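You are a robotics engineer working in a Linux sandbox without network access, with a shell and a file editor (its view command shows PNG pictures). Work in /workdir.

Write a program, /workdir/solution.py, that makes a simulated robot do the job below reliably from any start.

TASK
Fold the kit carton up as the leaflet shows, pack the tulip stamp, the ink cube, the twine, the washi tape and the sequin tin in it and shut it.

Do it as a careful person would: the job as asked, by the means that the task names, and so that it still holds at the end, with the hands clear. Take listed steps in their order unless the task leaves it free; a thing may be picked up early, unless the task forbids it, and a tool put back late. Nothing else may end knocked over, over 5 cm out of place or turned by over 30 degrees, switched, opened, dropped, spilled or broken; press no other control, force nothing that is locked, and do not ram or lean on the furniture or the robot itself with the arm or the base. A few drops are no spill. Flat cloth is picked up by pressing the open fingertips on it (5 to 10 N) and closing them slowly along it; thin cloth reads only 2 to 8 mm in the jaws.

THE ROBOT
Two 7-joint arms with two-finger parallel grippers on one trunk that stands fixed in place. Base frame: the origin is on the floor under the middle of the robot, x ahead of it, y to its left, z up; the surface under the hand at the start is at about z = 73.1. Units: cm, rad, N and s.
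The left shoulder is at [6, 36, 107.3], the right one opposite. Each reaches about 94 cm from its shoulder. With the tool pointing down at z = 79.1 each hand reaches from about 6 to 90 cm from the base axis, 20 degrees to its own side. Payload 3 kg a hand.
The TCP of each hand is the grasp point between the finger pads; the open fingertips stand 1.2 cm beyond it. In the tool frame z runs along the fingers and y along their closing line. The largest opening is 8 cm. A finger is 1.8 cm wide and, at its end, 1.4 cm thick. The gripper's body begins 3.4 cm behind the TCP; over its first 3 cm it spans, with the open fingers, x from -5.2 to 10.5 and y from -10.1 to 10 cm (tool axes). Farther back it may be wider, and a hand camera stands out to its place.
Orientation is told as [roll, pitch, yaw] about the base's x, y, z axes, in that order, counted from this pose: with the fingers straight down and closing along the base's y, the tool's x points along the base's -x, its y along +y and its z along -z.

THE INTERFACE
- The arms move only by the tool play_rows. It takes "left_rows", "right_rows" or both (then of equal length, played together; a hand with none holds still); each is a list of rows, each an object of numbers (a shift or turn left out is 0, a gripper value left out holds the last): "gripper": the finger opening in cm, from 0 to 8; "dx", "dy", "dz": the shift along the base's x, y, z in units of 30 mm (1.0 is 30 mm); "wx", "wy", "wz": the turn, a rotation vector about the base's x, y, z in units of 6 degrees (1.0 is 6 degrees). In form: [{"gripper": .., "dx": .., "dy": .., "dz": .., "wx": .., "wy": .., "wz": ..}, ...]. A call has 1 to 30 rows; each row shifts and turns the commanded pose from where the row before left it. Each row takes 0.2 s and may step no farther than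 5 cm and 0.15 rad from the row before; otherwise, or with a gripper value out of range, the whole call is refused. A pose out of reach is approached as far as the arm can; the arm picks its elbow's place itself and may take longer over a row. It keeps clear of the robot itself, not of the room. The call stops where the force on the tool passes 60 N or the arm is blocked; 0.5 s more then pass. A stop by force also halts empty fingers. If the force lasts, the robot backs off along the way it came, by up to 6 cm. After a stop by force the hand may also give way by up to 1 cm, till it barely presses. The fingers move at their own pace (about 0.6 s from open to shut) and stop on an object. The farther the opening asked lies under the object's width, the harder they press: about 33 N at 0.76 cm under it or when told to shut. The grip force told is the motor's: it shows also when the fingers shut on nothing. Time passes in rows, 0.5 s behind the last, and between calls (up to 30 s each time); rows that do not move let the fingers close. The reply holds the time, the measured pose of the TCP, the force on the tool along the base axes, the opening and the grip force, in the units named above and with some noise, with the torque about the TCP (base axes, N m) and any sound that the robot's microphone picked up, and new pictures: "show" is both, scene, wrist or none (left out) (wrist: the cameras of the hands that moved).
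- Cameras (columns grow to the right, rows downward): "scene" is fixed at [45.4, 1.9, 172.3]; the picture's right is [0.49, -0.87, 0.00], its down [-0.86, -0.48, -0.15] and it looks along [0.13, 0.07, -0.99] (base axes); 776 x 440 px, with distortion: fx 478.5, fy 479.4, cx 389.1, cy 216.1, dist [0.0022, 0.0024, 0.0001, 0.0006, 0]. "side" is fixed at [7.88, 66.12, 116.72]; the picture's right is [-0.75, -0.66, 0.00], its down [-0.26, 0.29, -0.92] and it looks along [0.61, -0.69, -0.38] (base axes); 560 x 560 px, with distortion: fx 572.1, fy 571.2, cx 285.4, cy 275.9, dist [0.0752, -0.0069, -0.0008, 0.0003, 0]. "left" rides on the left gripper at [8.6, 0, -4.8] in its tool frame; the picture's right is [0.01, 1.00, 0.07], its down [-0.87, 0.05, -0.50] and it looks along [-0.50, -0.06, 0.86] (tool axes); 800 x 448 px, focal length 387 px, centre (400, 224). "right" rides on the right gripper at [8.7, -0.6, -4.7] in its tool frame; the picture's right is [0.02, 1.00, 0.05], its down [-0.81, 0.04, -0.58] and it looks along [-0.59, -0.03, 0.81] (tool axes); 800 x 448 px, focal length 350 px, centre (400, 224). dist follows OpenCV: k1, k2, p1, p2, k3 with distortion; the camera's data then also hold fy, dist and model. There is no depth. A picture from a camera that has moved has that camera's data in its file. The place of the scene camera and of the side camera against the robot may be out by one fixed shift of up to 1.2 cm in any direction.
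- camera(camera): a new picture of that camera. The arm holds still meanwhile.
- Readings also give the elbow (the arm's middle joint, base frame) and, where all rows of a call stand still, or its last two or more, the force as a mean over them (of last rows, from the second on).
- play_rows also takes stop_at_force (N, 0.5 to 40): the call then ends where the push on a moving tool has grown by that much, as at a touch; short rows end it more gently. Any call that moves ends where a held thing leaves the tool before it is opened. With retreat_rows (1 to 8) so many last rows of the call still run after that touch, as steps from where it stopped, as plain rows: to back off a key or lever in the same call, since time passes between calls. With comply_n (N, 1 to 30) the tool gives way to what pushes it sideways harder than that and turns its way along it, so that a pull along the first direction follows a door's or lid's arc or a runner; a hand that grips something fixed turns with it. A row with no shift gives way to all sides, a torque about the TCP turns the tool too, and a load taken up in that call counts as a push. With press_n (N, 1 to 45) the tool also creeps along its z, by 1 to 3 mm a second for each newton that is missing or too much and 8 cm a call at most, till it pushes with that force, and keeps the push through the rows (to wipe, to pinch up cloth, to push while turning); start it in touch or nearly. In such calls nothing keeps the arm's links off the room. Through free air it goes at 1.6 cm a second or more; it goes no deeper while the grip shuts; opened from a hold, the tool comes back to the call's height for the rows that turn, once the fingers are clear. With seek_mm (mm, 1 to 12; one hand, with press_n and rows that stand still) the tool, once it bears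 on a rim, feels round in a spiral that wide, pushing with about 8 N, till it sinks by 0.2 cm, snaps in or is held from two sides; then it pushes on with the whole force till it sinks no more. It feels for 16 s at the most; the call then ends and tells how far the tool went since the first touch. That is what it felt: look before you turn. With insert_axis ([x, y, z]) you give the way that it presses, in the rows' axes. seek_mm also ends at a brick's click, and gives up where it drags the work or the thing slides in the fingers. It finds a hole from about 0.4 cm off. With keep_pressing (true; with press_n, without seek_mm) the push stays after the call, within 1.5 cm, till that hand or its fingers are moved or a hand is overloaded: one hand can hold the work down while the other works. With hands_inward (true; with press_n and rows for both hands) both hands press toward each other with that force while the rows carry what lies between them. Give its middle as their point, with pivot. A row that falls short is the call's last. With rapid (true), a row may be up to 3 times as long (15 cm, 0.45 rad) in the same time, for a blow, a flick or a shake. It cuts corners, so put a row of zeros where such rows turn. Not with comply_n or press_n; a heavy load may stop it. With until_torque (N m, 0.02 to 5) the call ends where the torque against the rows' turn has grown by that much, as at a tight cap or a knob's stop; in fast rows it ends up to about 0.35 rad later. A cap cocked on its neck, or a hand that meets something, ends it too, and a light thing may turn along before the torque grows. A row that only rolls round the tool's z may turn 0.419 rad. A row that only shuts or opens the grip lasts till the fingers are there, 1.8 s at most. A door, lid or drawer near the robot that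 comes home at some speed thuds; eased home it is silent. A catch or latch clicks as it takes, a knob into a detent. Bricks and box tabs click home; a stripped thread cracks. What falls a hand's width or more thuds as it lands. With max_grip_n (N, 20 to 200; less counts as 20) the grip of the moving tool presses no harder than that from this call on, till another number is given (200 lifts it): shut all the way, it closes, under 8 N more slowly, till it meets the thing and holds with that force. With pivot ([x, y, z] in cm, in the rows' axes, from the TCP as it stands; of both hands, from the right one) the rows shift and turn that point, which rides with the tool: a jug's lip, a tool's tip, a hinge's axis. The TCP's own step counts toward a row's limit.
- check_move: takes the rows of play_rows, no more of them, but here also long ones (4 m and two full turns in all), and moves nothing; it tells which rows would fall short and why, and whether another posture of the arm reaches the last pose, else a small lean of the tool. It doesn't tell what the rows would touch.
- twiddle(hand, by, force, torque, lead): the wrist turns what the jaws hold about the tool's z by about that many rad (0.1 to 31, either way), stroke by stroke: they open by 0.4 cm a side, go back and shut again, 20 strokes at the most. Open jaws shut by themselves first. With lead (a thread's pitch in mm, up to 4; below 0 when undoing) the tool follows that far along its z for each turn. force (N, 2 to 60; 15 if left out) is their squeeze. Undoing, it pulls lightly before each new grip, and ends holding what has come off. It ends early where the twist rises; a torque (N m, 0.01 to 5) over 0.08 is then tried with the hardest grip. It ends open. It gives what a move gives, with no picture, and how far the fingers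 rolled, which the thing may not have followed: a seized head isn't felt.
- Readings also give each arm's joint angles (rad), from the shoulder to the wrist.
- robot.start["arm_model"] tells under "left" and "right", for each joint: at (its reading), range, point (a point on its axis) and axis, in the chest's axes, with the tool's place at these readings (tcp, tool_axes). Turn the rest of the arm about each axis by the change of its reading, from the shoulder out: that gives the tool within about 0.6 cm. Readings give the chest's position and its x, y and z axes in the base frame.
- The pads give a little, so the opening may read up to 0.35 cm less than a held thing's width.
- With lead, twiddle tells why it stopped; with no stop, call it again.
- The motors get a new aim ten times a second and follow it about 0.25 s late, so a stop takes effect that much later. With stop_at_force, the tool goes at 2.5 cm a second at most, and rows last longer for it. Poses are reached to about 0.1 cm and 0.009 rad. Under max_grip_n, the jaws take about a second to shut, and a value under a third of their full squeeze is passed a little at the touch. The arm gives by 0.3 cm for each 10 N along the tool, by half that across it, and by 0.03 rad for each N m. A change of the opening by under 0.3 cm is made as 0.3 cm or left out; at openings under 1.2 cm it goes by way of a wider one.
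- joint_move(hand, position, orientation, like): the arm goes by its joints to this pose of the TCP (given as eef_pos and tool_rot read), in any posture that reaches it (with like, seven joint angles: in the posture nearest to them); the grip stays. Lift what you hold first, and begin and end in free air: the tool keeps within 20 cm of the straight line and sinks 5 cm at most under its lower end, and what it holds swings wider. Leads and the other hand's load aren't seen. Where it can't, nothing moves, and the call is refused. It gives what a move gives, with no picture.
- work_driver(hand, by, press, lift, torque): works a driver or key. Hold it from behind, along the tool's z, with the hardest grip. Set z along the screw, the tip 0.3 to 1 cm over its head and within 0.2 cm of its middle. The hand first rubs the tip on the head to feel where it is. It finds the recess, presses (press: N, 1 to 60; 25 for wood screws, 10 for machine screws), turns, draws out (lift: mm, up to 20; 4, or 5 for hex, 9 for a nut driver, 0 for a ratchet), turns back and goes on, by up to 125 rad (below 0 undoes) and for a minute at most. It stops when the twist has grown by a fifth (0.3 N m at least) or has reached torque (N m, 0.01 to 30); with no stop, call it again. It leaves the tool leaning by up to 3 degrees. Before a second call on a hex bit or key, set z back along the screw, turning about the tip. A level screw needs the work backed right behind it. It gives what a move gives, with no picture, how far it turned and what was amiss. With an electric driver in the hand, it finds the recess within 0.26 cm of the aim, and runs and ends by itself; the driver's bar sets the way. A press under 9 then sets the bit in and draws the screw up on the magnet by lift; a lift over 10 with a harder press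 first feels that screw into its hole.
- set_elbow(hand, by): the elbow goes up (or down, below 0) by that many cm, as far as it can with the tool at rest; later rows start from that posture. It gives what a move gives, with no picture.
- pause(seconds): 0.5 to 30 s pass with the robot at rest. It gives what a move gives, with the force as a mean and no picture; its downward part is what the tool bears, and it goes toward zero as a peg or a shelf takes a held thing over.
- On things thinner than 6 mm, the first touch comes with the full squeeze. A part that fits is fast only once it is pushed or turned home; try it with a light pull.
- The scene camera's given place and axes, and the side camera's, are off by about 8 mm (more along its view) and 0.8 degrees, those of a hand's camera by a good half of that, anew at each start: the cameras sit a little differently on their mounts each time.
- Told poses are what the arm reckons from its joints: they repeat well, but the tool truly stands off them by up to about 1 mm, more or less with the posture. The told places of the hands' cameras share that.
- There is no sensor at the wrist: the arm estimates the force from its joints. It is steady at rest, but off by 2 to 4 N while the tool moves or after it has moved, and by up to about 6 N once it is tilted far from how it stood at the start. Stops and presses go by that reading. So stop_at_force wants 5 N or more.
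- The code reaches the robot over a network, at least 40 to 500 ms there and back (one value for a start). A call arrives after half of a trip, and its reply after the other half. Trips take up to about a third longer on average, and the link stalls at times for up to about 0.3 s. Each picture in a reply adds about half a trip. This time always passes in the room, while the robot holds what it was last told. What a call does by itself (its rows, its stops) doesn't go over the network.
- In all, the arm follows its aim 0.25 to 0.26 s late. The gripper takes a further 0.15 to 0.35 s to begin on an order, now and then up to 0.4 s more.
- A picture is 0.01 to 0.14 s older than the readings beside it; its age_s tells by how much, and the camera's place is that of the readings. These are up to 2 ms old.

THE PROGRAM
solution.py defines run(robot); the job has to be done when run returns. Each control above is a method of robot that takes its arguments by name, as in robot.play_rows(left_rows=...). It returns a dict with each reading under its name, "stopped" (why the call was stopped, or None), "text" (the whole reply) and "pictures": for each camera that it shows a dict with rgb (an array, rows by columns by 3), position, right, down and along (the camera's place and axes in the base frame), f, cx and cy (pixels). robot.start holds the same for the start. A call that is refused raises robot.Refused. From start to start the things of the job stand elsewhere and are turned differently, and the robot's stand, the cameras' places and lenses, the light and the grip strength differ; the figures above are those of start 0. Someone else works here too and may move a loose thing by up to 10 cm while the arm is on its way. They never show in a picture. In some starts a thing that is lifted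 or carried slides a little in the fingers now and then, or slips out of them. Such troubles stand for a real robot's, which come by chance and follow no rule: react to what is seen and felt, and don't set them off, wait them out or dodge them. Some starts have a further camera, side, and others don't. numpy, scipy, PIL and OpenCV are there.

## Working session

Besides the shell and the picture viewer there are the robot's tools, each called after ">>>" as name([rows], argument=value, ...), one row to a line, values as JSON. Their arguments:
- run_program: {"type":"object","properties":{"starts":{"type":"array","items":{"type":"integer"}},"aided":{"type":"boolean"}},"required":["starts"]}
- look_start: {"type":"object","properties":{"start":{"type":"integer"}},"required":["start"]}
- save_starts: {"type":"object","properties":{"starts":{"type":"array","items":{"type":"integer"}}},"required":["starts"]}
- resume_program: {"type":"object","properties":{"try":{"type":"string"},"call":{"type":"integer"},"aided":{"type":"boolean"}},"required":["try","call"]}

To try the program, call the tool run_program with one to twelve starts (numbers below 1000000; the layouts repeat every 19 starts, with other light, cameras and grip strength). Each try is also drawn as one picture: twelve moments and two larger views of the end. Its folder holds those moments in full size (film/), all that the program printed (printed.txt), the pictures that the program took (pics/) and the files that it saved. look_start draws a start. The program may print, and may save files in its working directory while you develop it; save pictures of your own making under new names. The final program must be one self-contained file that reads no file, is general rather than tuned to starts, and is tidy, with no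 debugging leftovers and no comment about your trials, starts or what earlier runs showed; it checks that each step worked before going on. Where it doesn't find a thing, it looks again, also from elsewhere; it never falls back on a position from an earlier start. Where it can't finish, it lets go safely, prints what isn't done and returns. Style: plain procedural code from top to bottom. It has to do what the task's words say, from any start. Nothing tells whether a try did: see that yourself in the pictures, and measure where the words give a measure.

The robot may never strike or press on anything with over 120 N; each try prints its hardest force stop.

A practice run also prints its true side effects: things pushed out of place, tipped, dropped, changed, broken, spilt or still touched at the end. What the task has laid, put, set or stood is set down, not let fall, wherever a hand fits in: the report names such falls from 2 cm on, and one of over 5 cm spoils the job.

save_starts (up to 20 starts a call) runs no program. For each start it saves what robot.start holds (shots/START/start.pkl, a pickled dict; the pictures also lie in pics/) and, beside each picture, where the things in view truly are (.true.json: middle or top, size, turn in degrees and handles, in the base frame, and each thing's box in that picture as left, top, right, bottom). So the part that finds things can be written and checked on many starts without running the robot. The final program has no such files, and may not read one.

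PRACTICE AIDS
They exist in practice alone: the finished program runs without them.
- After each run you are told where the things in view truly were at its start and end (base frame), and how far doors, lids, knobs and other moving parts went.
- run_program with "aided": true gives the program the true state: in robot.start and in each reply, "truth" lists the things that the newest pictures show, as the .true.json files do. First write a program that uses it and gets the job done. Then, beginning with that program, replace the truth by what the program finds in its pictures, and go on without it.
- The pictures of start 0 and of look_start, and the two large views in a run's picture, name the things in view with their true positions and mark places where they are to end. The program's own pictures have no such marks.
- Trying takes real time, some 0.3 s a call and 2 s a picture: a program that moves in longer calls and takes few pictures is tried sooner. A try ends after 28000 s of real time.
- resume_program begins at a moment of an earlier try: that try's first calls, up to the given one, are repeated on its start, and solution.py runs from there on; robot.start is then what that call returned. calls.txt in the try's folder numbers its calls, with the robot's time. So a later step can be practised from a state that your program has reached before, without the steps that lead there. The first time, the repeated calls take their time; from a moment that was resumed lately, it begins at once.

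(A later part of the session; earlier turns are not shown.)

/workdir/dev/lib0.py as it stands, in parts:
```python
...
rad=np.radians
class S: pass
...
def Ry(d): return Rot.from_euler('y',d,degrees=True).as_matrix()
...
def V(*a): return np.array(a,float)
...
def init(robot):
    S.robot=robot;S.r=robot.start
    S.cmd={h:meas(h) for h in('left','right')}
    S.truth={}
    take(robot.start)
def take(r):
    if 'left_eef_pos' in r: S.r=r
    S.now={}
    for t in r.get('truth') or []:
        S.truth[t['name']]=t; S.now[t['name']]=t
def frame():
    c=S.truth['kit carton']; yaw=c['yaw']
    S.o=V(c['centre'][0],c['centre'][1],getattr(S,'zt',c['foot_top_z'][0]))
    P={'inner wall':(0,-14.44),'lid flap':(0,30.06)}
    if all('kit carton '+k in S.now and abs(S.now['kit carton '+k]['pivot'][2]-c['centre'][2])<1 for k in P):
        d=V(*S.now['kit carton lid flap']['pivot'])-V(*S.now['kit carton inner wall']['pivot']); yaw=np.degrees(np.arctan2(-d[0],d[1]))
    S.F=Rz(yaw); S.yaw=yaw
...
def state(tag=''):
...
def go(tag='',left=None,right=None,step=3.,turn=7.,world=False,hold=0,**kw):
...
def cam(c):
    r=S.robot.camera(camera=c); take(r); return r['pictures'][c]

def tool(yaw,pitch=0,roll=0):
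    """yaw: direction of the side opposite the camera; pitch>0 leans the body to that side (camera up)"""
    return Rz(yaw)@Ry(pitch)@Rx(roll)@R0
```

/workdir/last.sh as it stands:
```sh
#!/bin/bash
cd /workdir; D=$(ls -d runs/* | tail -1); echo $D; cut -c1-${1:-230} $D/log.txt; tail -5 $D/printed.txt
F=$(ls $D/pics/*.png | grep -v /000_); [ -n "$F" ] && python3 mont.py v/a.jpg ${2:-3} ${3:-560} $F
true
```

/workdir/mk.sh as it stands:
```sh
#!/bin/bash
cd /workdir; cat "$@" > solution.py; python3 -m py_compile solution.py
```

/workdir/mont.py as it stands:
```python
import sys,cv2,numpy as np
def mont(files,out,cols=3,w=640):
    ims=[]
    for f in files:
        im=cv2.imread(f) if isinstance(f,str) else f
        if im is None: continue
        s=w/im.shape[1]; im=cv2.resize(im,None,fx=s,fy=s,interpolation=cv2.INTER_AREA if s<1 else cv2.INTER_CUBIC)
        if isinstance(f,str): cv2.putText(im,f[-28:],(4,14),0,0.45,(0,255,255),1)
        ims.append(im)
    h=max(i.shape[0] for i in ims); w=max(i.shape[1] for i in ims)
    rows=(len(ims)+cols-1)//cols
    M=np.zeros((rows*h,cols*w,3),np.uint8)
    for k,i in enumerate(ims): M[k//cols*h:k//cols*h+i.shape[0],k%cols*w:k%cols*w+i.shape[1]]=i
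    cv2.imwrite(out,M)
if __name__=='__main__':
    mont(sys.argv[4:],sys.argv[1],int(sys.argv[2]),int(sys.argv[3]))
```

View /workdir/v/a.jpg

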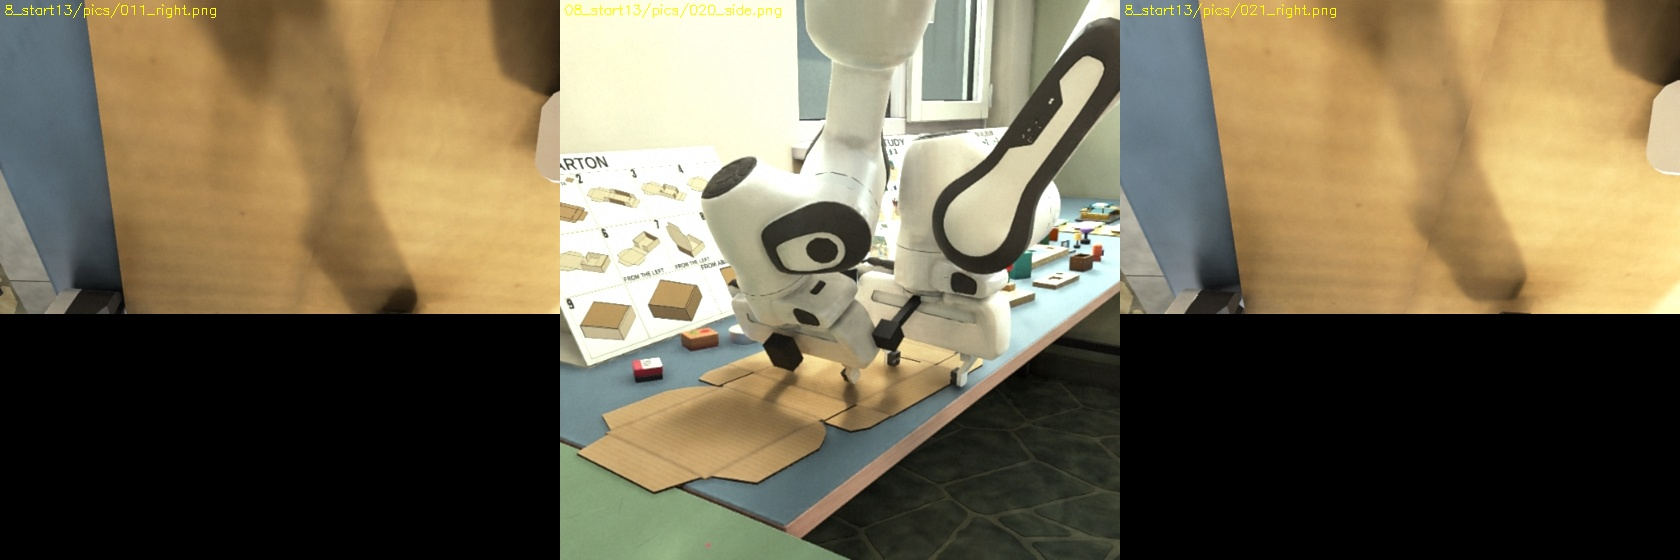

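```bash
cd /workdir; cat > dev/e2.py <<'E'
def run(robot):
    init(robot);frame();state('start')
    RL=tool(90,30)
    R=tool(-90,0,2.5)
    go('a',left=[((1,13,12),RL,8)],right=[((-11,-15,12),R,8)])
    go('',left=[((2,9,2.5),RL)],hold=1)
    go('press',left=[((2,9,0.4),RL)],step=.3,hold=2)
    e=-13.27
    tip=V(0,-4,1.2)
    S.show=['right']
    def at(x,z,R=R): return (V(x,-5,z)-R@tip,R)
    go('',right=[at(e-1,6),at(e-1,1)],hold=1)
    go('b',right=[at(e-1,0.02)],hold=1,step=.2)
    for d in (1.0,):
        go(f'push{d}',right=[at(e+d,0.02)],hold=1,step=.3)
    for a in (6,10,20,30,45):
        go(f'lift{a}',right=[at(-8.17-5.1*np.cos(rad(a))+1.0,0.02+5.1*np.sin(rad(a))*.8)],step=.3)
    cam('side')
    z=3.0
    for x in(-10.5,-9,-8.2,-7.5,-6.5,-5.5):
        go(f'fold{x}',right=[at(x+.3,z)],step=.4,hold=2)
        go('back',right=[at(max(e-.3,x-5),z)],step=.5);go('wait',right=[at(max(e-.3,x-5),z)],hold=20)
    cam('side')
    go('up',right=[at(-10,12)],left=[((1,12,12),RL,8)],step=1)
    take(robot.pause(seconds=30));state('30s')
    cam('side')
E
./mk.sh dev/lib0.py dev/e2.py
```

```text
(no output)
```

>>> run_program(starts=[13], aided=true)

```text
start 13: the program ran to its end; ended at 119 s after 34 calls; force stops 0; side effects: none; picture: runs/009_start13/film.png
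truly, at the start (base frame, cm): kit carton middle [57.2, -1.3, 73.4], turned -9.0 degrees; tulip stamp middle [81.4, 0.3, 74.3], turned 153.0 degrees; kit carton inside top [57.3, -1.1, 73.6], turned -9.0 degrees; ink cube middle [78.8, 13.1, 74.2], turned -39.0 degrees; twine middle [71.6, -18.4, 74.3], turned -81.0 degrees; washi tape middle [80.9, -32.5, 74.1], turned 16.0 degrees; sequin tin middle [77.4, -5.0, 74.2], turned -159.0 degrees; kit carton lid middle [60.6, 20.4, 73.4], turned to 0.0 degrees (shut 90.0, open 0.0); kit carton back wall middle [58.9, 9.8, 73.4], turned to -0.0 degrees (shut 90.0, open 0.0); kit carton left lid wing middle [51.0, 22.2, 73.4], turned to 0.0 degrees (shut 90.0, open 0.0); kit carton left back ear middle [48.4, 11.4, 73.4], turned to 0.0 degrees (shut 90.0, open 0.0); kit carton right lid wing middle [70.2, 19.3, 73.4], turned to 0.0 degrees (shut 90.0, open 0.0); kit carton lid flap middle [62.1, 30.5, 73.4], turned to 0.0 degrees (shut 90.0, open 0.0); kit carton right back ear middle [69.5, 8.2, 73.4], turned to 0.0 degrees (shut 90.0, open 0.0); kit carton inner wall middle [54.7, -18.0, 73.4], turned to 0.0 degrees (shut 90.0, open 0.0); kit carton wall top middle [55.1, -15.2, 73.4], turned to -0.0 degrees (shut 90.0, open 0.0)
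truly, at the end (base frame, cm): kit carton middle [57.9, -0.8, 73.4], turned -5.0 degrees; tulip stamp middle [81.4, 0.3, 74.3], turned 153.0 degrees; kit carton inside top [57.9, -0.6, 73.6], turned -5.0 degrees; ink cube middle [78.8, 13.1, 74.2], turned -39.0 degrees; twine middle [71.6, -18.4, 74.3], turned -81.0 degrees; washi tape middle [80.9, -32.5, 74.1], turned 16.0 degrees; sequin tin middle [77.4, -5.0, 74.2], turned -159.0 degrees; kit carton back wall middle [58.8, 10.4, 73.4], turned to -0.0 degrees (shut 90.0, open 0.0); kit carton left side middle [47.3, 0.1, 73.7], turned to 5.9 degrees (shut 90.0, open 0.0); kit carton left front ear middle [46.4, -11.1, 73.7], turned to -0.0 degrees (shut 90.0, open 0.0); kit carton right back ear middle [69.5, 9.5, 73.5], turned to 1.2 degrees (shut 90.0, open 0.0); kit carton lid middle [59.7, 21.1, 73.4], turned to 0.0 degrees (shut 90.0, open 0.0); kit carton front wall middle [57.0, -12.0, 73.4], turned to 0.0 degrees (shut 90.0, open 0.0); kit carton left back ear middle [48.2, 11.2, 73.8], turned to 1.2 degrees (shut 90.0, open 0.0); kit carton wall top middle [56.8, -14.9, 73.4], turned to -0.0 degrees (shut 90.0, open 0.0); kit carton right lid wing middle [69.4, 20.6, 73.4], turned to 0.0 degrees (shut 90.0, open 0.0)
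truly, parts that move: kit carton lid turns from 90 (shut) to 0 (open) degrees: 0 at the start, 0 to 0 on the way, 0 at the end; kit carton back wall turns from 90 (shut) to 0 (open) degrees: -0 at the start, -0 to 6.3 on the way, -0 at the end; kit carton left lid wing turns from 90 (shut) to 0 (open) degrees: 0 at the start, 0 to 0 on the way, 0 at the end; kit carton left back ear turns from 90 (shut) to 0 (open) degrees: 0 at the start, 0 to 5.2 on the way, 1.2 at the end; kit carton right lid wing turns from 90 (shut) to 0 (open) degrees: 0 at the start, 0 to 0 on the way, 0 at the end; kit carton lid flap turns from 90 (shut) to 0 (open) degrees: 0 at the start, 0 to 0 on the way, 0 at the end; kit carton right back ear turns from 90 (shut) to 0 (open) degrees: 0 at the start, 0 to 5.9 on the way, 1.2 at the end; kit carton inner wall turns from 90 (shut) to 0 (open) degrees: 0 at the start, 0 to 0 on the way, -0 at the end
```

```bash
cd /workdir; ./last.sh 400
```

```text
runs/009_start13
start t0 n1 L[-2.66,17.73,30.14] F[0,0,0] g8.0 R[-4.29,-24.87,32.88] F[0,0,0] g8.0 C[0.0,0.0,0.1] y-0 t0 
a t5 n2 L[0.93,13.01,11.92] F[1,1,0] g8.0 R[-10.98,-15.01,11.91] F[1,-1,-1] g8.0 C[0.0,0.0,0.1] y-0 t0 
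press t9 n4 L[2.21,8.92,1.7] F[-4,-1,29] g8.0 R[-11.06,-15.0,11.97] F[0,0,-2] g8.0 C[0.3,0.0,0.1] y-0 t0 
b t12 n6 R[-10.38,-4.9,1.4] F[-1,-1,0] g8.0 C[0.3,0.0,0.1] y-0 t0 
push1.0 t15 n7 R[-8.57,-4.95,1.41] F[-5,-2,0] g8.0 C[0.6,0.2,0.1] y1 t0 
lift6 t16 n8 R[-8.49,-4.95,1.73] F[-6,-3,-3] g8.0 C[0.7,0.2,0.3] y1 t1 Ls=1 Lbe=1 Rbe=1 bw=1
lift10 t16 n9 R[-8.46,-4.96,1.98] F[-7,-3,-2] g8.0 C[0.7,0.2,0.4] y1 t2 Ls=2 Lbe=2 Rbe=2 bw=2
lift20 t18 n10 R[-8.38,-4.93,2.64] F[-9,-2,-3] g8.0 C[0.8,0.2,0.7] y2 t4 Ls=4 Lbe=4 Rbe=4 bw=4
lift30 t19 n11 R[-8.02,-5.05,3.28] F[-11,-5,-1] g8.0 C[1.0,0.3,1.0] y3 t6 Ls=7 Lbe=5 Rbe=5 bw=6
lift45 t20 n12 R[-7.46,-5.08,4.03] F[-17,-6,-1] g8.0 C[1.3,0.5,1.1] y4 t6 Ls=14 Lbe=5 Rbe=6 bw=6
fold-10.5 t21 n14 R[-6.29,-4.95,4.4] F[-1,0,-2] g8.0 C[1.3,0.4,0.1] y5 t0 Ls=6 Lbe=1 Rbe=1
back t23 n15 R[-9.69,-4.91,4.32] F[-1,-1,0] g8.0 C[1.3,0.4,0.1] y5 t0 Ls=6 Lbe=1 Rbe=1
wait t28 n16 R[-9.72,-4.93,4.34] F[0,-1,-1] g8.0 C[1.2,0.4,0.1] y5 t0 Ls=6 Lbe=1 Rbe=1
fold-9 t32 n17 R[-4.8,-5.02,4.36] F[0,-1,0] g8.0 C[1.2,0.4,0.1] y4 t0 Ls=6 Lbe=1 Rbe=1
back t34 n18 R[-9.7,-5.04,4.34] F[2,-2,-1] g8.0 C[1.2,0.4,0.1] y4 t0 Ls=6 Lbe=1 Rbe=1
wait t39 n19 R[-9.69,-5.04,4.33] F[2,-2,0] g8.0 C[1.2,0.4,0.1] y4 t0 Ls=6 Lbe=1 Rbe=1
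fold-8.2 t43 n20 R[-4.04,-5.07,4.33] F[-2,0,-1] g8.0 C[1.2,0.4,0.1] y4 t0 Ls=6 Lbe=1 Rbe=1
back t46 n21 R[-9.4,-5.18,4.39] F[1,-2,-1] g8.0 C[1.2,0.4,0.1] y4 t0 Ls=6 Lbe=1 Rbe=1
wait t50 n22 R[-9.39,-5.18,4.39] F[1,-2,-1] g8.0 C[1.1,0.4,0.1] y4 t0 Ls=6 Lbe=1 Rbe=1
fold-7.5 t54 n23 R[-3.36,-5.08,4.39] F[-1,0,-1] g8.0 C[1.1,0.4,0.1] y4 t0 Ls=6 Lbe=1 Rbe=1
back t57 n24 R[-8.7,-5.18,4.34] F[0,0,-2] g8.0 C[1.1,0.4,0.1] y4 t0 Ls=6 Lbe=1 Rbe=1
wait t62 n25 R[-8.7,-5.17,4.35] F[0,0,-2] g8.0 C[1.1,0.4,0.1] y4 t0 Ls=6 Lbe=1 Rbe=1
fold-6.5 t66 n26 R[-2.34,-5.14,4.33] F[0,-2,0] g8.0 C[1.1,0.4,0.1] y4 t0 Ls=6 Lbe=1 Rbe=1
back t69 n27 R[-7.67,-5.2,4.39] F[1,-1,-2] g8.0 C[1.1,0.4,0.1] y4 t0 Ls=6 Lbe=1 Rbe=1
wait t74 n28 R[-7.7,-5.2,4.39] F[1,-1,-2] g8.0 C[1.1,0.4,0.1] y4 t0 Ls=6 Lbe=1 Rbe=1
fold-5.5 t78 n29 R[-1.38,-5.19,4.32] F[-2,0,-2] g8.0 C[1.1,0.4,0.1] y4 t0 Ls=6 Lbe=1 Rbe=1
back t81 n30 R[-6.7,-5.19,4.39] F[1,0,-1] g8.0 C[1.1,0.4,0.1] y4 t0 Ls=6 Lbe=1 Rbe=1
wait t86 n31 R[-6.66,-5.2,4.39] F[1,0,0] g8.0 C[1.1,0.4,0.1] y4 t0 Ls=6 Lbe=1 Rbe=1
up t89 n33 R[-6.2,-5.25,13.29] F[0,0,-1] g8.0 C[0.6,0.6,0.1] y4 t0 Ls=6 Lbe=1 Rbe=1
30s t119 n34 R[-6.19,-5.25,13.28] F[0,0,-1] g8.0 C[0.6,0.6,0.1] y4 t0 Ls=6 Lbe=1 Rbe=1
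```

```bash
cd /workdir; cat > dev/top.py <<'E'
import pickle,json,cv2,numpy as np,sys
sys.path.insert(0,'.')
from mont import mont
def proj(p,W):
    d=W-p['position'];z=d@p['along'];x=d@p['right']/z;y=d@p['down']/z
    if 'dist' in p:
        k=p['dist'];r=x*x+y*y;s=1+k[0]*r+k[1]*r*r;x,y=x*s+2*k[2]*x*y+k[3]*(r+2*x*x),y*s+k[2]*(r+2*y*y)+2*k[3]*x*y
    return (p['f']*x+p['cx']-.5).astype('f4'),(p.get('fy',p['f'])*y+p['cy']-.5).astype('f4')
ims=[]
for i in range(19):
    s=pickle.load(open(f'shots/{i}/start.pkl','rb'));p=s['pictures']['scene']
    d={x['name']:x for x in json.load(open(f'shots/{i}/pics/000_scene.true.json'))['things']}
    Y,X=np.meshgrid(np.arange(55,-65,-1/3.2),np.arange(100,20,-1/3.2))
    im=cv2.remap(p['rgb'][...,::-1].copy(),*proj(p,np.stack([X,Y,X*0+d['kit carton']['centre'][2]],-1)),cv2.INTER_LINEAR)
    for x in range(20,100,10):
        for y in range(-60,60,10): cv2.circle(im,(int((55-y)*3.2),int((100-x)*3.2)),2 if (x==50 and y==0) else 1,(0,0,255) if x==50 or y==0 else (255,255,255),-1)
    cv2.putText(im,str(i),(4,20),0,.7,(0,255,255),2);ims.append(im)
    w=d.get('model window wall')
    if w: print(i,w['centre'],w['yaw'],w['size'],d.get('carton leaflet'))
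mont(ims,'v/a.jpg',5,384)
E
python3 dev/top.py
```

```text
0 [72.2, -33.1, 79.4] -4.0 [19.9, 0.6, 11.5] None
1 [72.6, -43.1, 78.2] 26.0 [19.8, 0.6, 11.4] None
3 [63.6, -42.4, 78.6] -10.0 [19.6, 0.6, 11.3] None
4 [56.4, -45.1, 78.4] 44.0 [20.2, 0.6, 11.6] None
5 [54.9, -43.2, 78.7] -9.0 [20.4, 0.6, 11.7] None
6 [50.3, -41.0, 79.6] 12.0 [20.1, 0.6, 11.6] {'name': 'carton leaflet', 'centre': [87.5, -10.2, 86.6], 'size': [42.0, 19.3, 26.5], 'yaw': -94.0, 'tilt': 0, 'foot_top_z': [73.3, 99.8], 'box': [355, -9, 577, 133]}
9 [61.0, -42.1, 79.1] -12.0 [20.2, 0.6, 11.7] None
10 [62.4, -42.5, 80.0] 9.0 [19.7, 0.6, 11.4] None
11 [67.7, -42.4, 79.2] -19.0 [19.3, 0.6, 11.1] None
12 [55.3, -47.5, 79.7] 16.0 [19.6, 0.6, 11.3] None
14 [70.3, -32.4, 79.2] -9.0 [20.4, 0.6, 11.7] None
15 [67.0, -34.5, 79.1] -4.0 [20.0, 0.6, 11.5] None
16 [65.7, -30.7, 78.8] 34.0 [20.5, 0.6, 11.8] None
17 [73.0, -40.3, 79.7] -12.0 [19.4, 0.6, 11.2] None
18 [51.3, -33.3, 79.0] 48.0 [20.1, 0.6, 11.6] None
```

View /workdir/v/a.jpg

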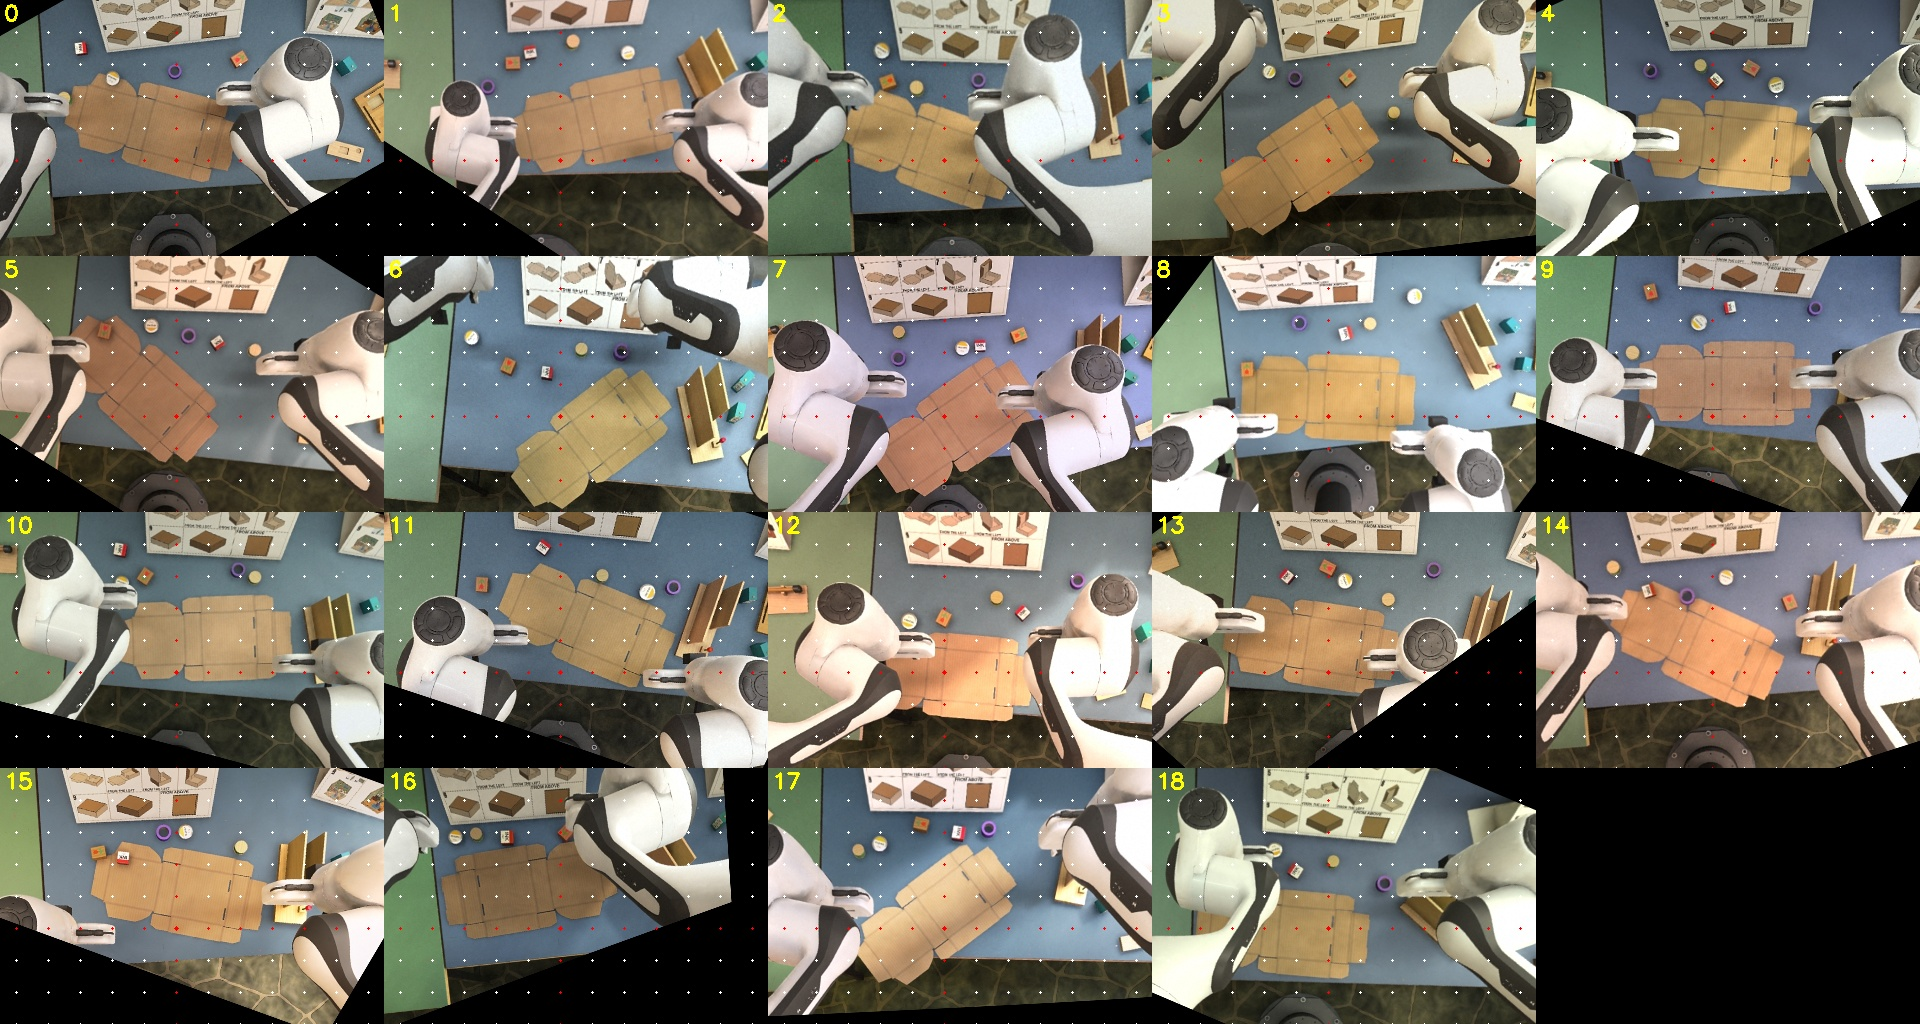

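```bash
cd /workdir; cat > dev/e3.py <<'E'
def run(robot):
    init(robot);frame();state('start')
    S.show=['right']
    def T(lean): return tool(90,0,0) if lean==0 else Ry(lean)@tool(90)
    def T(lean): return Ry(lean)@tool(-90)
    def pose(p,zz,lean,g):
        R=T(lean);return (V(-8.17+p,-3,zz)-R@V(0,g/2+1.4,1.2),R,g)
    RL=tool(90,30)
    go('a',left=[((1,25,12),RL,8)],right=[pose(3.6,8,-2,7.8)])
    go('',right=[pose(3.6,1,-2,7.8)],hold=1)
    go('press',right=[pose(3.6,-.1,-2,7.8)],step=.3,hold=1)
    go('close',right=[pose(3.2,-.1,-2,7.0)],hold=3)
    for lean,g in((3,7.0),(8,6.7),(13,6.4),(18,6.1),(23,5.8),(28,5.5),(32,5.1),(32,4.7),(32,4.2)):
        go(f'lean{lean}',right=[pose(3.0,-.1,lean,g)],step=.5,turn=2.5)
    cam('side')
    go('open',right=[pose(3.0,-.1,32,4.2)[:2]+(8,)],hold=3)
    go('up',right=[pose(3.0,2,32,8),pose(0,2,0,8)],step=1)
    go('',left=[((0,19,2.5),RL)],hold=1)
    go('press',left=[((0,19,1.2),RL)],step=.3,hold=2)
    R=T(0)
    def at(x,z): return (V(x,-3,z)-R@V(0,-4,1.2),R)
    z=3.2
    for x in(-9.5,-8.3,-7.3,-6.3,-5.4):
        go(f'fold{x}',right=[at(x,z)],step=.5,hold=2)
        go('back',right=[at(x-3,z)],step=.5,hold=3)
    cam('side')
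    go('up',right=[at(-9,12)],left=[((0,19,12),RL,8)],step=1)
    take(robot.pause(seconds=30));state('30s')
    cam('side')
E
./mk.sh dev/lib0.py dev/e3.py
```

```text
(no output)
```

>>> run_program(starts=[13], aided=true)

```text
start 13: the program ran to its end; ended at 89 s after 32 calls; force stops 0; side effects: none; picture: runs/010_start13/film.png
truly, at the start (base frame, cm): kit carton middle [57.2, -1.3, 73.4], turned -9.0 degrees; tulip stamp middle [81.4, 0.3, 74.3], turned 153.0 degrees; kit carton inside top [57.3, -1.1, 73.6], turned -9.0 degrees; ink cube middle [78.8, 13.1, 74.2], turned -39.0 degrees; twine middle [71.6, -18.4, 74.3], turned -81.0 degrees; washi tape middle [80.9, -32.5, 74.1], turned 16.0 degrees; sequin tin middle [77.4, -5.0, 74.2], turned -159.0 degrees; kit carton lid middle [60.6, 20.4, 73.4], turned to 0.0 degrees (shut 90.0, open 0.0); kit carton back wall middle [58.9, 9.8, 73.4], turned to -0.0 degrees (shut 90.0, open 0.0); kit carton left lid wing middle [51.0, 22.2, 73.4], turned to 0.0 degrees (shut 90.0, open 0.0); kit carton left back ear middle [48.4, 11.4, 73.4], turned to 0.0 degrees (shut 90.0, open 0.0); kit carton right lid wing middle [70.2, 19.3, 73.4], turned to 0.0 degrees (shut 90.0, open 0.0); kit carton lid flap middle [62.1, 30.5, 73.4], turned to 0.0 degrees (shut 90.0, open 0.0); kit carton right back ear middle [69.5, 8.2, 73.4], turned to 0.0 degrees (shut 90.0, open 0.0); kit carton inner wall middle [54.7, -18.0, 73.4], turned to 0.0 degrees (shut 90.0, open 0.0); kit carton wall top middle [55.1, -15.2, 73.4], turned to -0.0 degrees (shut 90.0, open 0.0)
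truly, at the end (base frame, cm): kit carton middle [58.0, -1.3, 73.4], turned -9.0 degrees; tulip stamp middle [81.4, 0.3, 74.3], turned 153.0 degrees; kit carton inside top [58.0, -1.2, 73.6], turned -9.0 degrees; ink cube middle [78.8, 13.1, 74.2], turned -39.0 degrees; twine middle [71.6, -18.4, 74.3], turned -81.0 degrees; washi tape middle [80.9, -32.5, 74.1], turned 16.0 degrees; sequin tin middle [77.4, -5.0, 74.2], turned -159.0 degrees; kit carton lid middle [61.4, 20.3, 73.4], turned to 0.0 degrees (shut 90.0, open 0.0); kit carton back wall middle [59.8, 9.8, 73.4], turned to -0.0 degrees (shut 90.0, open 0.0); kit carton left side middle [47.4, 0.4, 73.5], turned to 0.6 degrees (shut 90.0, open 0.0); kit carton left lid wing middle [51.9, 22.2, 73.4], turned to 0.0 degrees (shut 90.0, open 0.0); kit carton left front ear middle [45.7, -10.7, 73.5], turned to 0.0 degrees (shut 90.0, open 0.0); kit carton right lid wing middle [71.0, 19.1, 73.4], turned to 0.0 degrees (shut 90.0, open 0.0); kit carton front wall middle [56.2, -12.4, 73.4], turned to 0.0 degrees (shut 90.0, open 0.0); kit carton left back ear middle [49.2, 11.4, 73.5], turned to 0.0 degrees (shut 90.0, open 0.0); kit carton lid flap middle [63.0, 30.4, 73.4], turned to 0.0 degrees (shut 90.0, open 0.0)
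truly, parts that move: kit carton lid turns from 90 (shut) to 0 (open) degrees: 0 at the start, 0 to 0 on the way, 0 at the end; kit carton back wall turns from 90 (shut) to 0 (open) degrees: -0 at the start, -0 to -0 on the way, -0 at the end; kit carton left lid wing turns from 90 (shut) to 0 (open) degrees: 0 at the start, 0 to 0 on the way, 0 at the end; kit carton left back ear turns from 90 (shut) to 0 (open) degrees: 0 at the start, 0 to 0 on the way, 0 at the end; kit carton right lid wing turns from 90 (shut) to 0 (open) degrees: 0 at the start, 0 to 0 on the way, 0 at the end; kit carton lid flap turns from 90 (shut) to 0 (open) degrees: 0 at the start, 0 to 0 on the way, 0 at the end; kit carton right back ear turns from 90 (shut) to 0 (open) degrees: 0 at the start, 0 to 0 on the way, 0 at the end; kit carton inner wall turns from 90 (shut) to 0 (open) degrees: 0 at the start, 0 to 0 on the way, -0 at the end
```

```bash
cd /workdir; ./last.sh 400
```

```text
runs/010_start13
start t0 n1 L[-2.66,17.73,30.14] F[0,0,0] g8.0 R[-4.29,-24.87,32.88] F[0,0,0] g8.0 C[0.0,0.0,0.1] y-0 t0 
a t4 n2 R[-9.88,-2.94,9.03] F[0,-1,-1] g8.0 C[0.0,0.0,0.1] y-0 t0 
press t7 n4 R[-9.92,-2.91,1.37] F[-4,-4,11] g8.0 C[-0.0,0.1,0.1] y-0 t0 
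close t9 n5 R[-9.89,-2.89,1.38] F[-1,-3,9] g7.13 C[-0.2,0.1,0.1] y-0 t0 
lean3 t10 n6 R[-9.91,-2.9,1.66] F[0,1,6] g7.01 C[-0.3,0.1,0.1] y-0 t0 Ls=1
lean8 t11 n7 R[-9.64,-2.92,2.06] F[-2,-1,6] g6.67 C[-0.3,0.1,0.1] y-0 t0 Ls=1
lean13 t12 n8 R[-9.35,-2.92,2.41] F[-3,1,4] g6.35 C[-0.3,0.1,0.1] y-0 t0 Ls=1
lean18 t14 n9 R[-8.98,-2.87,2.72] F[-1,-1,4] g6.01 C[-0.3,0.2,0.1] y-0 t0 Ls=1
lean23 t14 n10 R[-8.56,-2.92,2.99] F[-2,-1,6] g5.64 C[-0.3,0.1,0.1] y-0 t0 Ls=1
lean28 t16 n11 R[-8.24,-2.91,3.28] F[-2,-1,6] g5.64 C[-0.3,0.1,0.1] y-0 t0 Ls=1
lean32 t17 n12 R[-7.82,-2.91,3.31] F[-3,-2,7] g5.05 C[-0.3,0.1,0.1] y-0 t0 Ls=1
lean32 t18 n13 R[-7.6,-2.9,3.24] F[-3,-1,8] g4.65 C[-0.3,0.1,0.1] y-0 t0 Ls=1
lean32 t20 n14 R[-7.41,-2.91,3.09] F[-1,1,4] g4.09 C[-0.2,0.1,0.1] y-0 t0 Ls=1
open t22 n16 R[-7.18,-2.69,3.86] F[-3,0,14] g7.78 C[1.6,0.3,0.1] y-0 t0 Ls=1
up t25 n17 R[-13.66,-3.0,3.24] F[0,-1,-1] g7.94 C[0.7,0.0,0.1] y-0 t0 Ls=1
press t28 n19 R[-13.62,-3.0,3.25] F[0,0,-2] g7.94 C[0.8,0.0,0.1] y-0 t0 Ls=1
fold-9.5 t33 n20 R[-5.52,-2.97,4.41] F[-1,0,0] g7.94 C[0.8,0.0,0.1] y-0 t0 Ls=1
back t35 n21 R[-8.49,-2.98,4.42] F[0,-2,0] g7.94 C[0.8,0.0,0.1] y-0 t0 Ls=1
fold-8.3 t38 n22 R[-4.27,-2.92,4.45] F[-2,-1,0] g7.94 C[0.8,0.0,0.1] y-0 t0 Ls=1
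back t40 n23 R[-7.27,-2.92,4.43] F[1,-3,1] g7.94 C[0.8,0.0,0.1] y-0 t0 Ls=1
fold-7.3 t43 n24 R[-3.33,-2.92,4.4] F[-2,0,-1] g7.94 C[0.8,0.0,0.1] y-0 t0 Ls=1
back t45 n25 R[-6.27,-2.95,4.4] F[0,0,-1] g7.94 C[0.9,0.0,0.1] y-0 t0 Ls=1
fold-6.3 t48 n26 R[-2.32,-2.95,4.45] F[-2,-2,-1] g7.94 C[0.9,0.0,0.1] y-0 t0 Ls=1
back t50 n27 R[-5.36,-2.94,4.42] F[0,-1,-1] g7.94 C[0.9,0.0,0.1] y-0 t0 Ls=1
fold-5.4 t53 n28 R[-1.4,-2.92,4.43] F[0,-1,-1] g7.94 C[0.9,0.0,0.1] y-0 t0 Ls=1
back t55 n29 R[-4.38,-2.88,4.48] F[1,-1,-1] g7.94 C[0.9,0.0,0.1] y-0 t0 Ls=1
up t58 n31 R[-4.96,-2.83,13.14] F[0,-1,-1] g7.94 C[0.8,0.1,0.1] y-0 t0 Ls=1
30s t89 n32 R[-4.94,-2.82,13.23] F[0,0,-3] g7.94 C[0.8,0.1,0.1] y-0 t0 Ls=1
```

```bash
cd /workdir; python3 - <<'E'
s=open('dev/lib0.py').read()
s=s.replace("""    if 'left_eef_pos' in r: S.r=r
""","""    if 'left_eef_pos' in r:
        S.r=r
        with open('replies.jsonl','a') as f: print(json.dumps({'n':S.robot._n,**{k:v for k,v in r.items() if k not in('pictures','text')}},default=str),file=f)
""")
open('dev/lib0.py','w').write(s)
E
cat > dev/e4.py <<'E'
def run(robot):
    init(robot);frame();state('start')
    RL=tool(-90,-15)
    go('a',left=[((4,13,12),RL,8)],right=[((-11,-15,12),tool(90),8)])
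    go('',left=[((4,7,2.5),RL)],hold=1)
    go('press',left=[((4,7,0.6),RL)],step=.3,hold=2)
    S.show=['right']
    e=-13.27
    for face,lean,pre,z0,step,dx in [('in',-2.5,p,0.0,.3,0) for p in(.3,.6,1.0,1.5)]+[('in',-2.5,.6,0,.1,0),('in',-2.5,.6,0,1.2,0),('in',-2.5,.3,0,.3,.5),('in',-2.5,.6,.1,.3,0),('in',-5,.6,0,.3,0),('out',-4,.6,0,.3,0),('out',0,.6,0,.3,0),('nar',0,.6,0,.3,0),('nar',-4,.6,0,.3,0)]:
        R=Ry(lean)@tool(0 if face=='nar' else 90);g=8 if face=='in' else 0
        tip={'in':V(0,4,1.2),'out':V(0,-1.4,1.2),'nar':V(-.9,0,1.2)}[face]
        def at(x,z): return (V(x,-6,z)-R@tip,R,g)
        go('',right=[at(e-1,3)],hold=1)
        e=(S.F.T@(V(*S.truth['kit carton left side']['pivot'])-S.o))[0]-5.1
        go('',right=[at(e-.6,1)],step=1)
        go('',right=[at(e-.6,z0)],step=.3)
        go(f'{face} l{lean} p{pre} z{z0} s{step} d{dx}\n   ',right=[at(e+pre,z0)],step=.3)
        go('    ',right=[at(e+pre+dx,z0+.9)],step=step)
        go('',right=[at(e-1,z0+.9),at(e-1,3)],step=1)
    go('up',right=[at(-10,12)],left=[((4,7,12),RL,8)],step=1)
E
./mk.sh dev/lib0.py dev/e4.py
```

```text
(no output)
```

>>> run_program(starts=[13], aided=true)

```text
start 13: the program ran to its end; ended at 114 s after 82 calls; force stops 0; side effects: none; picture: runs/011_start13/film.png
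truly, at the start (base frame, cm): kit carton middle [57.2, -1.3, 73.4], turned -9.0 degrees; tulip stamp middle [81.4, 0.3, 74.3], turned 153.0 degrees; kit carton inside top [57.3, -1.1, 73.6], turned -9.0 degrees; ink cube middle [78.8, 13.1, 74.2], turned -39.0 degrees; twine middle [71.6, -18.4, 74.3], turned -81.0 degrees; washi tape middle [80.9, -32.5, 74.1], turned 16.0 degrees; sequin tin middle [77.4, -5.0, 74.2], turned -159.0 degrees; kit carton lid middle [60.6, 20.4, 73.4], turned to 0.0 degrees (shut 90.0, open 0.0); kit carton back wall middle [58.9, 9.8, 73.4], turned to -0.0 degrees (shut 90.0, open 0.0); kit carton left lid wing middle [51.0, 22.2, 73.4], turned to 0.0 degrees (shut 90.0, open 0.0); kit carton left back ear middle [48.4, 11.4, 73.4], turned to 0.0 degrees (shut 90.0, open 0.0); kit carton right lid wing middle [70.2, 19.3, 73.4], turned to 0.0 degrees (shut 90.0, open 0.0); kit carton lid flap middle [62.1, 30.5, 73.4], turned to 0.0 degrees (shut 90.0, open 0.0); kit carton right back ear middle [69.5, 8.2, 73.4], turned to 0.0 degrees (shut 90.0, open 0.0); kit carton inner wall middle [54.7, -18.0, 73.4], turned to 0.0 degrees (shut 90.0, open 0.0); kit carton wall top middle [55.1, -15.2, 73.4], turned to -0.0 degrees (shut 90.0, open 0.0)
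truly, at the end (base frame, cm): kit carton middle [58.1, -1.3, 73.4], turned -3.0 degrees; tulip stamp middle [81.4, 0.3, 74.3], turned 153.0 degrees; kit carton inside top [58.1, -1.1, 73.6], turned -3.0 degrees; ink cube middle [78.8, 13.1, 74.2], turned -39.0 degrees; twine middle [71.6, -18.4, 74.3], turned -81.0 degrees; washi tape middle [80.9, -32.5, 74.1], turned 16.0 degrees; sequin tin middle [77.4, -5.0, 74.2], turned -159.0 degrees; kit carton back wall middle [58.7, 9.9, 73.4], turned to -0.0 degrees (shut 90.0, open 0.0); kit carton left side middle [47.4, -0.7, 73.5], turned to 0.5 degrees (shut 90.0, open 0.0); kit carton left front ear middle [46.9, -12.0, 73.5], turned to 0.0 degrees (shut 90.0, open 0.0); kit carton right back ear middle [69.4, 9.3, 73.5], turned to 0.4 degrees (shut 90.0, open 0.0); kit carton right side middle [68.8, -1.8, 73.4], turned to 0.0 degrees (shut 90.0, open 0.0); kit carton front wall middle [57.5, -12.5, 73.4], turned to 0.0 degrees (shut 90.0, open 0.0); kit carton left back ear middle [48.0, 10.4, 73.5], turned to 0.0 degrees (shut 90.0, open 0.0); kit carton lid middle [59.3, 20.6, 73.4], turned to -0.0 degrees (shut 90.0, open 0.0); kit carton wall top middle [57.4, -15.4, 73.4], turned to -0.0 degrees (shut 90.0, open 0.0)
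truly, parts that move: kit carton lid turns from 90 (shut) to 0 (open) degrees: 0 at the start, 0 to 0 on the way, -0 at the end; kit carton back wall turns from 90 (shut) to 0 (open) degrees: -0 at the start, -0 to 0.4 on the way, -0 at the end; kit carton left lid wing turns from 90 (shut) to 0 (open) degrees: 0 at the start, 0 to 0 on the way, 0 at the end; kit carton left back ear turns from 90 (shut) to 0 (open) degrees: 0 at the start, 0 to 0 on the way, 0 at the end; kit carton right lid wing turns from 90 (shut) to 0 (open) degrees: 0 at the start, 0 to 0 on the way, 0 at the end; kit carton lid flap turns from 90 (shut) to 0 (open) degrees: 0 at the start, 0 to 0 on the way, 0 at the end; kit carton right back ear turns from 90 (shut) to 0 (open) degrees: 0 at the start, 0 to 0.4 on the way, 0.4 at the end; kit carton inner wall turns from 90 (shut) to 0 (open) degrees: 0 at the start, 0 to 0 on the way, -0 at the end
```

```bash
cd /workdir; ./last.sh 400
```

```text
runs/011_start13
start t0 n1 L[-2.66,17.73,30.14] F[0,0,0] g8.0 R[-4.29,-24.87,32.88] F[0,0,0] g8.0 C[0.0,0.0,0.1] y-0 t0 
a t4 n2 L[4.0,12.97,12.05] F[0,1,0] g8.0 R[-11.01,-14.93,11.99] F[0,-1,0] g8.0 C[0.0,0.0,0.1] y-0 t0 
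press t8 n4 L[4.21,6.92,1.63] F[-4,1,19] g8.0 R[-11.01,-14.97,12.02] F[0,-1,-1] g8.0 C[0.2,0.0,0.1] y-0 t0 
in l-2.5 p0.3 z0.0 s0.3 d0
    t13 n8 R[-8.98,-6.0,1.42] F[-6,-2,1] g8.0 C[0.3,0.0,0.1] y-0 t0 
     t14 n9 R[-8.65,-5.98,2.3] F[-1,0,-1] g8.0 C[0.4,-0.0,0.1] y1 t0 Ls=1
in l-2.5 p0.6 z0.0 s0.3 d0
    t20 n14 R[-8.57,-6.08,1.41] F[-10,-2,3] g8.0 C[0.6,-0.0,0.1] y1 t0 Ls=1
     t22 n15 R[-8.46,-6.12,2.07] F[-4,-3,-3] g8.0 C[0.7,0.1,0.2] y2 t0 Ls=7
in l-2.5 p1.0 z0.0 s0.3 d0
    t29 n20 R[-8.15,-6.12,1.4] F[-11,-3,4] g8.0 C[0.9,0.2,0.1] y2 t0 
     t30 n21 R[-7.97,-6.19,1.99] F[-7,-3,-3] g8.0 C[1.0,0.2,0.1] y3 t0 Ls=6
in l-2.5 p1.5 z0.0 s0.3 d0
    t37 n26 R[-7.44,-6.14,1.39] F[-15,-7,7] g8.0 C[1.4,0.4,0.1] y5 t0 
     t38 n27 R[-7.23,-6.29,1.98] F[-6,-5,-4] g8.0 C[1.5,0.4,0.1] y6 t0 Ls=6
in l-2.5 p0.6 z0 s0.1 d0
    t45 n32 R[-7.62,-5.97,1.39] F[-8,-2,4] g8.0 C[1.2,0.2,0.1] y6 t0 
     t47 n33 R[-7.44,-6.07,2.02] F[-4,-3,-4] g8.0 C[1.3,0.2,0.1] y6 t0 Ls=7
in l-2.5 p0.6 z0 s1.2 d0
    t54 n38 R[-7.6,-6.02,1.39] F[-9,-2,3] g8.0 C[1.2,0.1,0.1] y6 t0 
     t54 n39 R[-7.46,-6.11,2.07] F[-5,0,-4] g8.0 C[1.3,0.1,0.1] y6 t0 Ls=7
in l-2.5 p0.3 z0 s0.3 d0.5
    t60 n44 R[-7.67,-6.05,1.43] F[-3,-1,3] g8.0 C[1.2,0.1,0.1] y6 t0 
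     t62 n45 R[-7.38,-6.13,2.04] F[-6,-3,-2] g8.0 C[1.3,0.1,0.1] y6 t0 Ls=7
in l-2.5 p0.6 z0.1 s0.3 d0
    t68 n50 R[-7.55,-6.08,1.43] F[-7,-1,1] g8.0 C[1.2,0.1,0.1] y6 t0 
     t69 n51 R[-7.45,-6.13,2.13] F[-6,-1,-5] g8.0 C[1.3,0.1,0.1] y6 t0 Ls=8
in l-5 p0.6 z0 s0.3 d0
    t76 n56 R[-7.68,-6.01,1.6] F[-10,-1,6] g8.0 C[1.2,0.1,0.1] y6 t0 
     t77 n57 R[-7.47,-6.13,2.19] F[-5,-1,-3] g8.0 C[1.3,0.1,0.1] y6 t0 Ls=6
out l-4 p0.6 z0 s0.3 d0
    t83 n62 R[-12.91,-6.07,1.3] F[-11,-3,9] g0.0 C[1.2,0.1,0.1] y6 t0 
     t84 n63 R[-12.75,-6.17,1.77] F[-3,1,-3] g0.0 C[1.3,0.1,0.1] y6 t0 Ls=6
out l0 p0.6 z0 s0.3 d0
    t91 n68 R[-12.87,-6.1,1.23] F[-8,-1,4] g0.0 C[1.2,0.1,0.1] y6 t0 
     t92 n69 R[-12.73,-6.16,1.81] F[-3,-1,-3] g0.0 C[1.3,0.1,0.1] y6 t0 Ls=7
nar l0 p0.6 z0 s0.3 d0
    t101 n74 R[-12.43,-6.16,1.21] F[-13,-1,6] g0.0 C[1.2,0.1,0.1] y6 t0 
     t102 n75 R[-12.19,-6.25,1.76] F[-4,0,-3] g0.0 C[1.4,0.1,0.1] y7 t0 Ls=6
nar l-4 p0.6 z0 s0.3 d0
    t109 n80 R[-12.53,-6.23,1.27] F[-14,-3,12] g0.0 C[1.2,0.1,0.1] y6 t0 
     t110 n81 R[-12.26,-6.33,1.73] F[-4,-2,-4] g0.0 C[1.4,0.1,0.1] y7 t0 Ls=5
up t114 n83 R[-10.78,-6.23,12.98] F[-1,-1,-1] g0.0 C[0.9,0.1,0.1] y6 t0 
```

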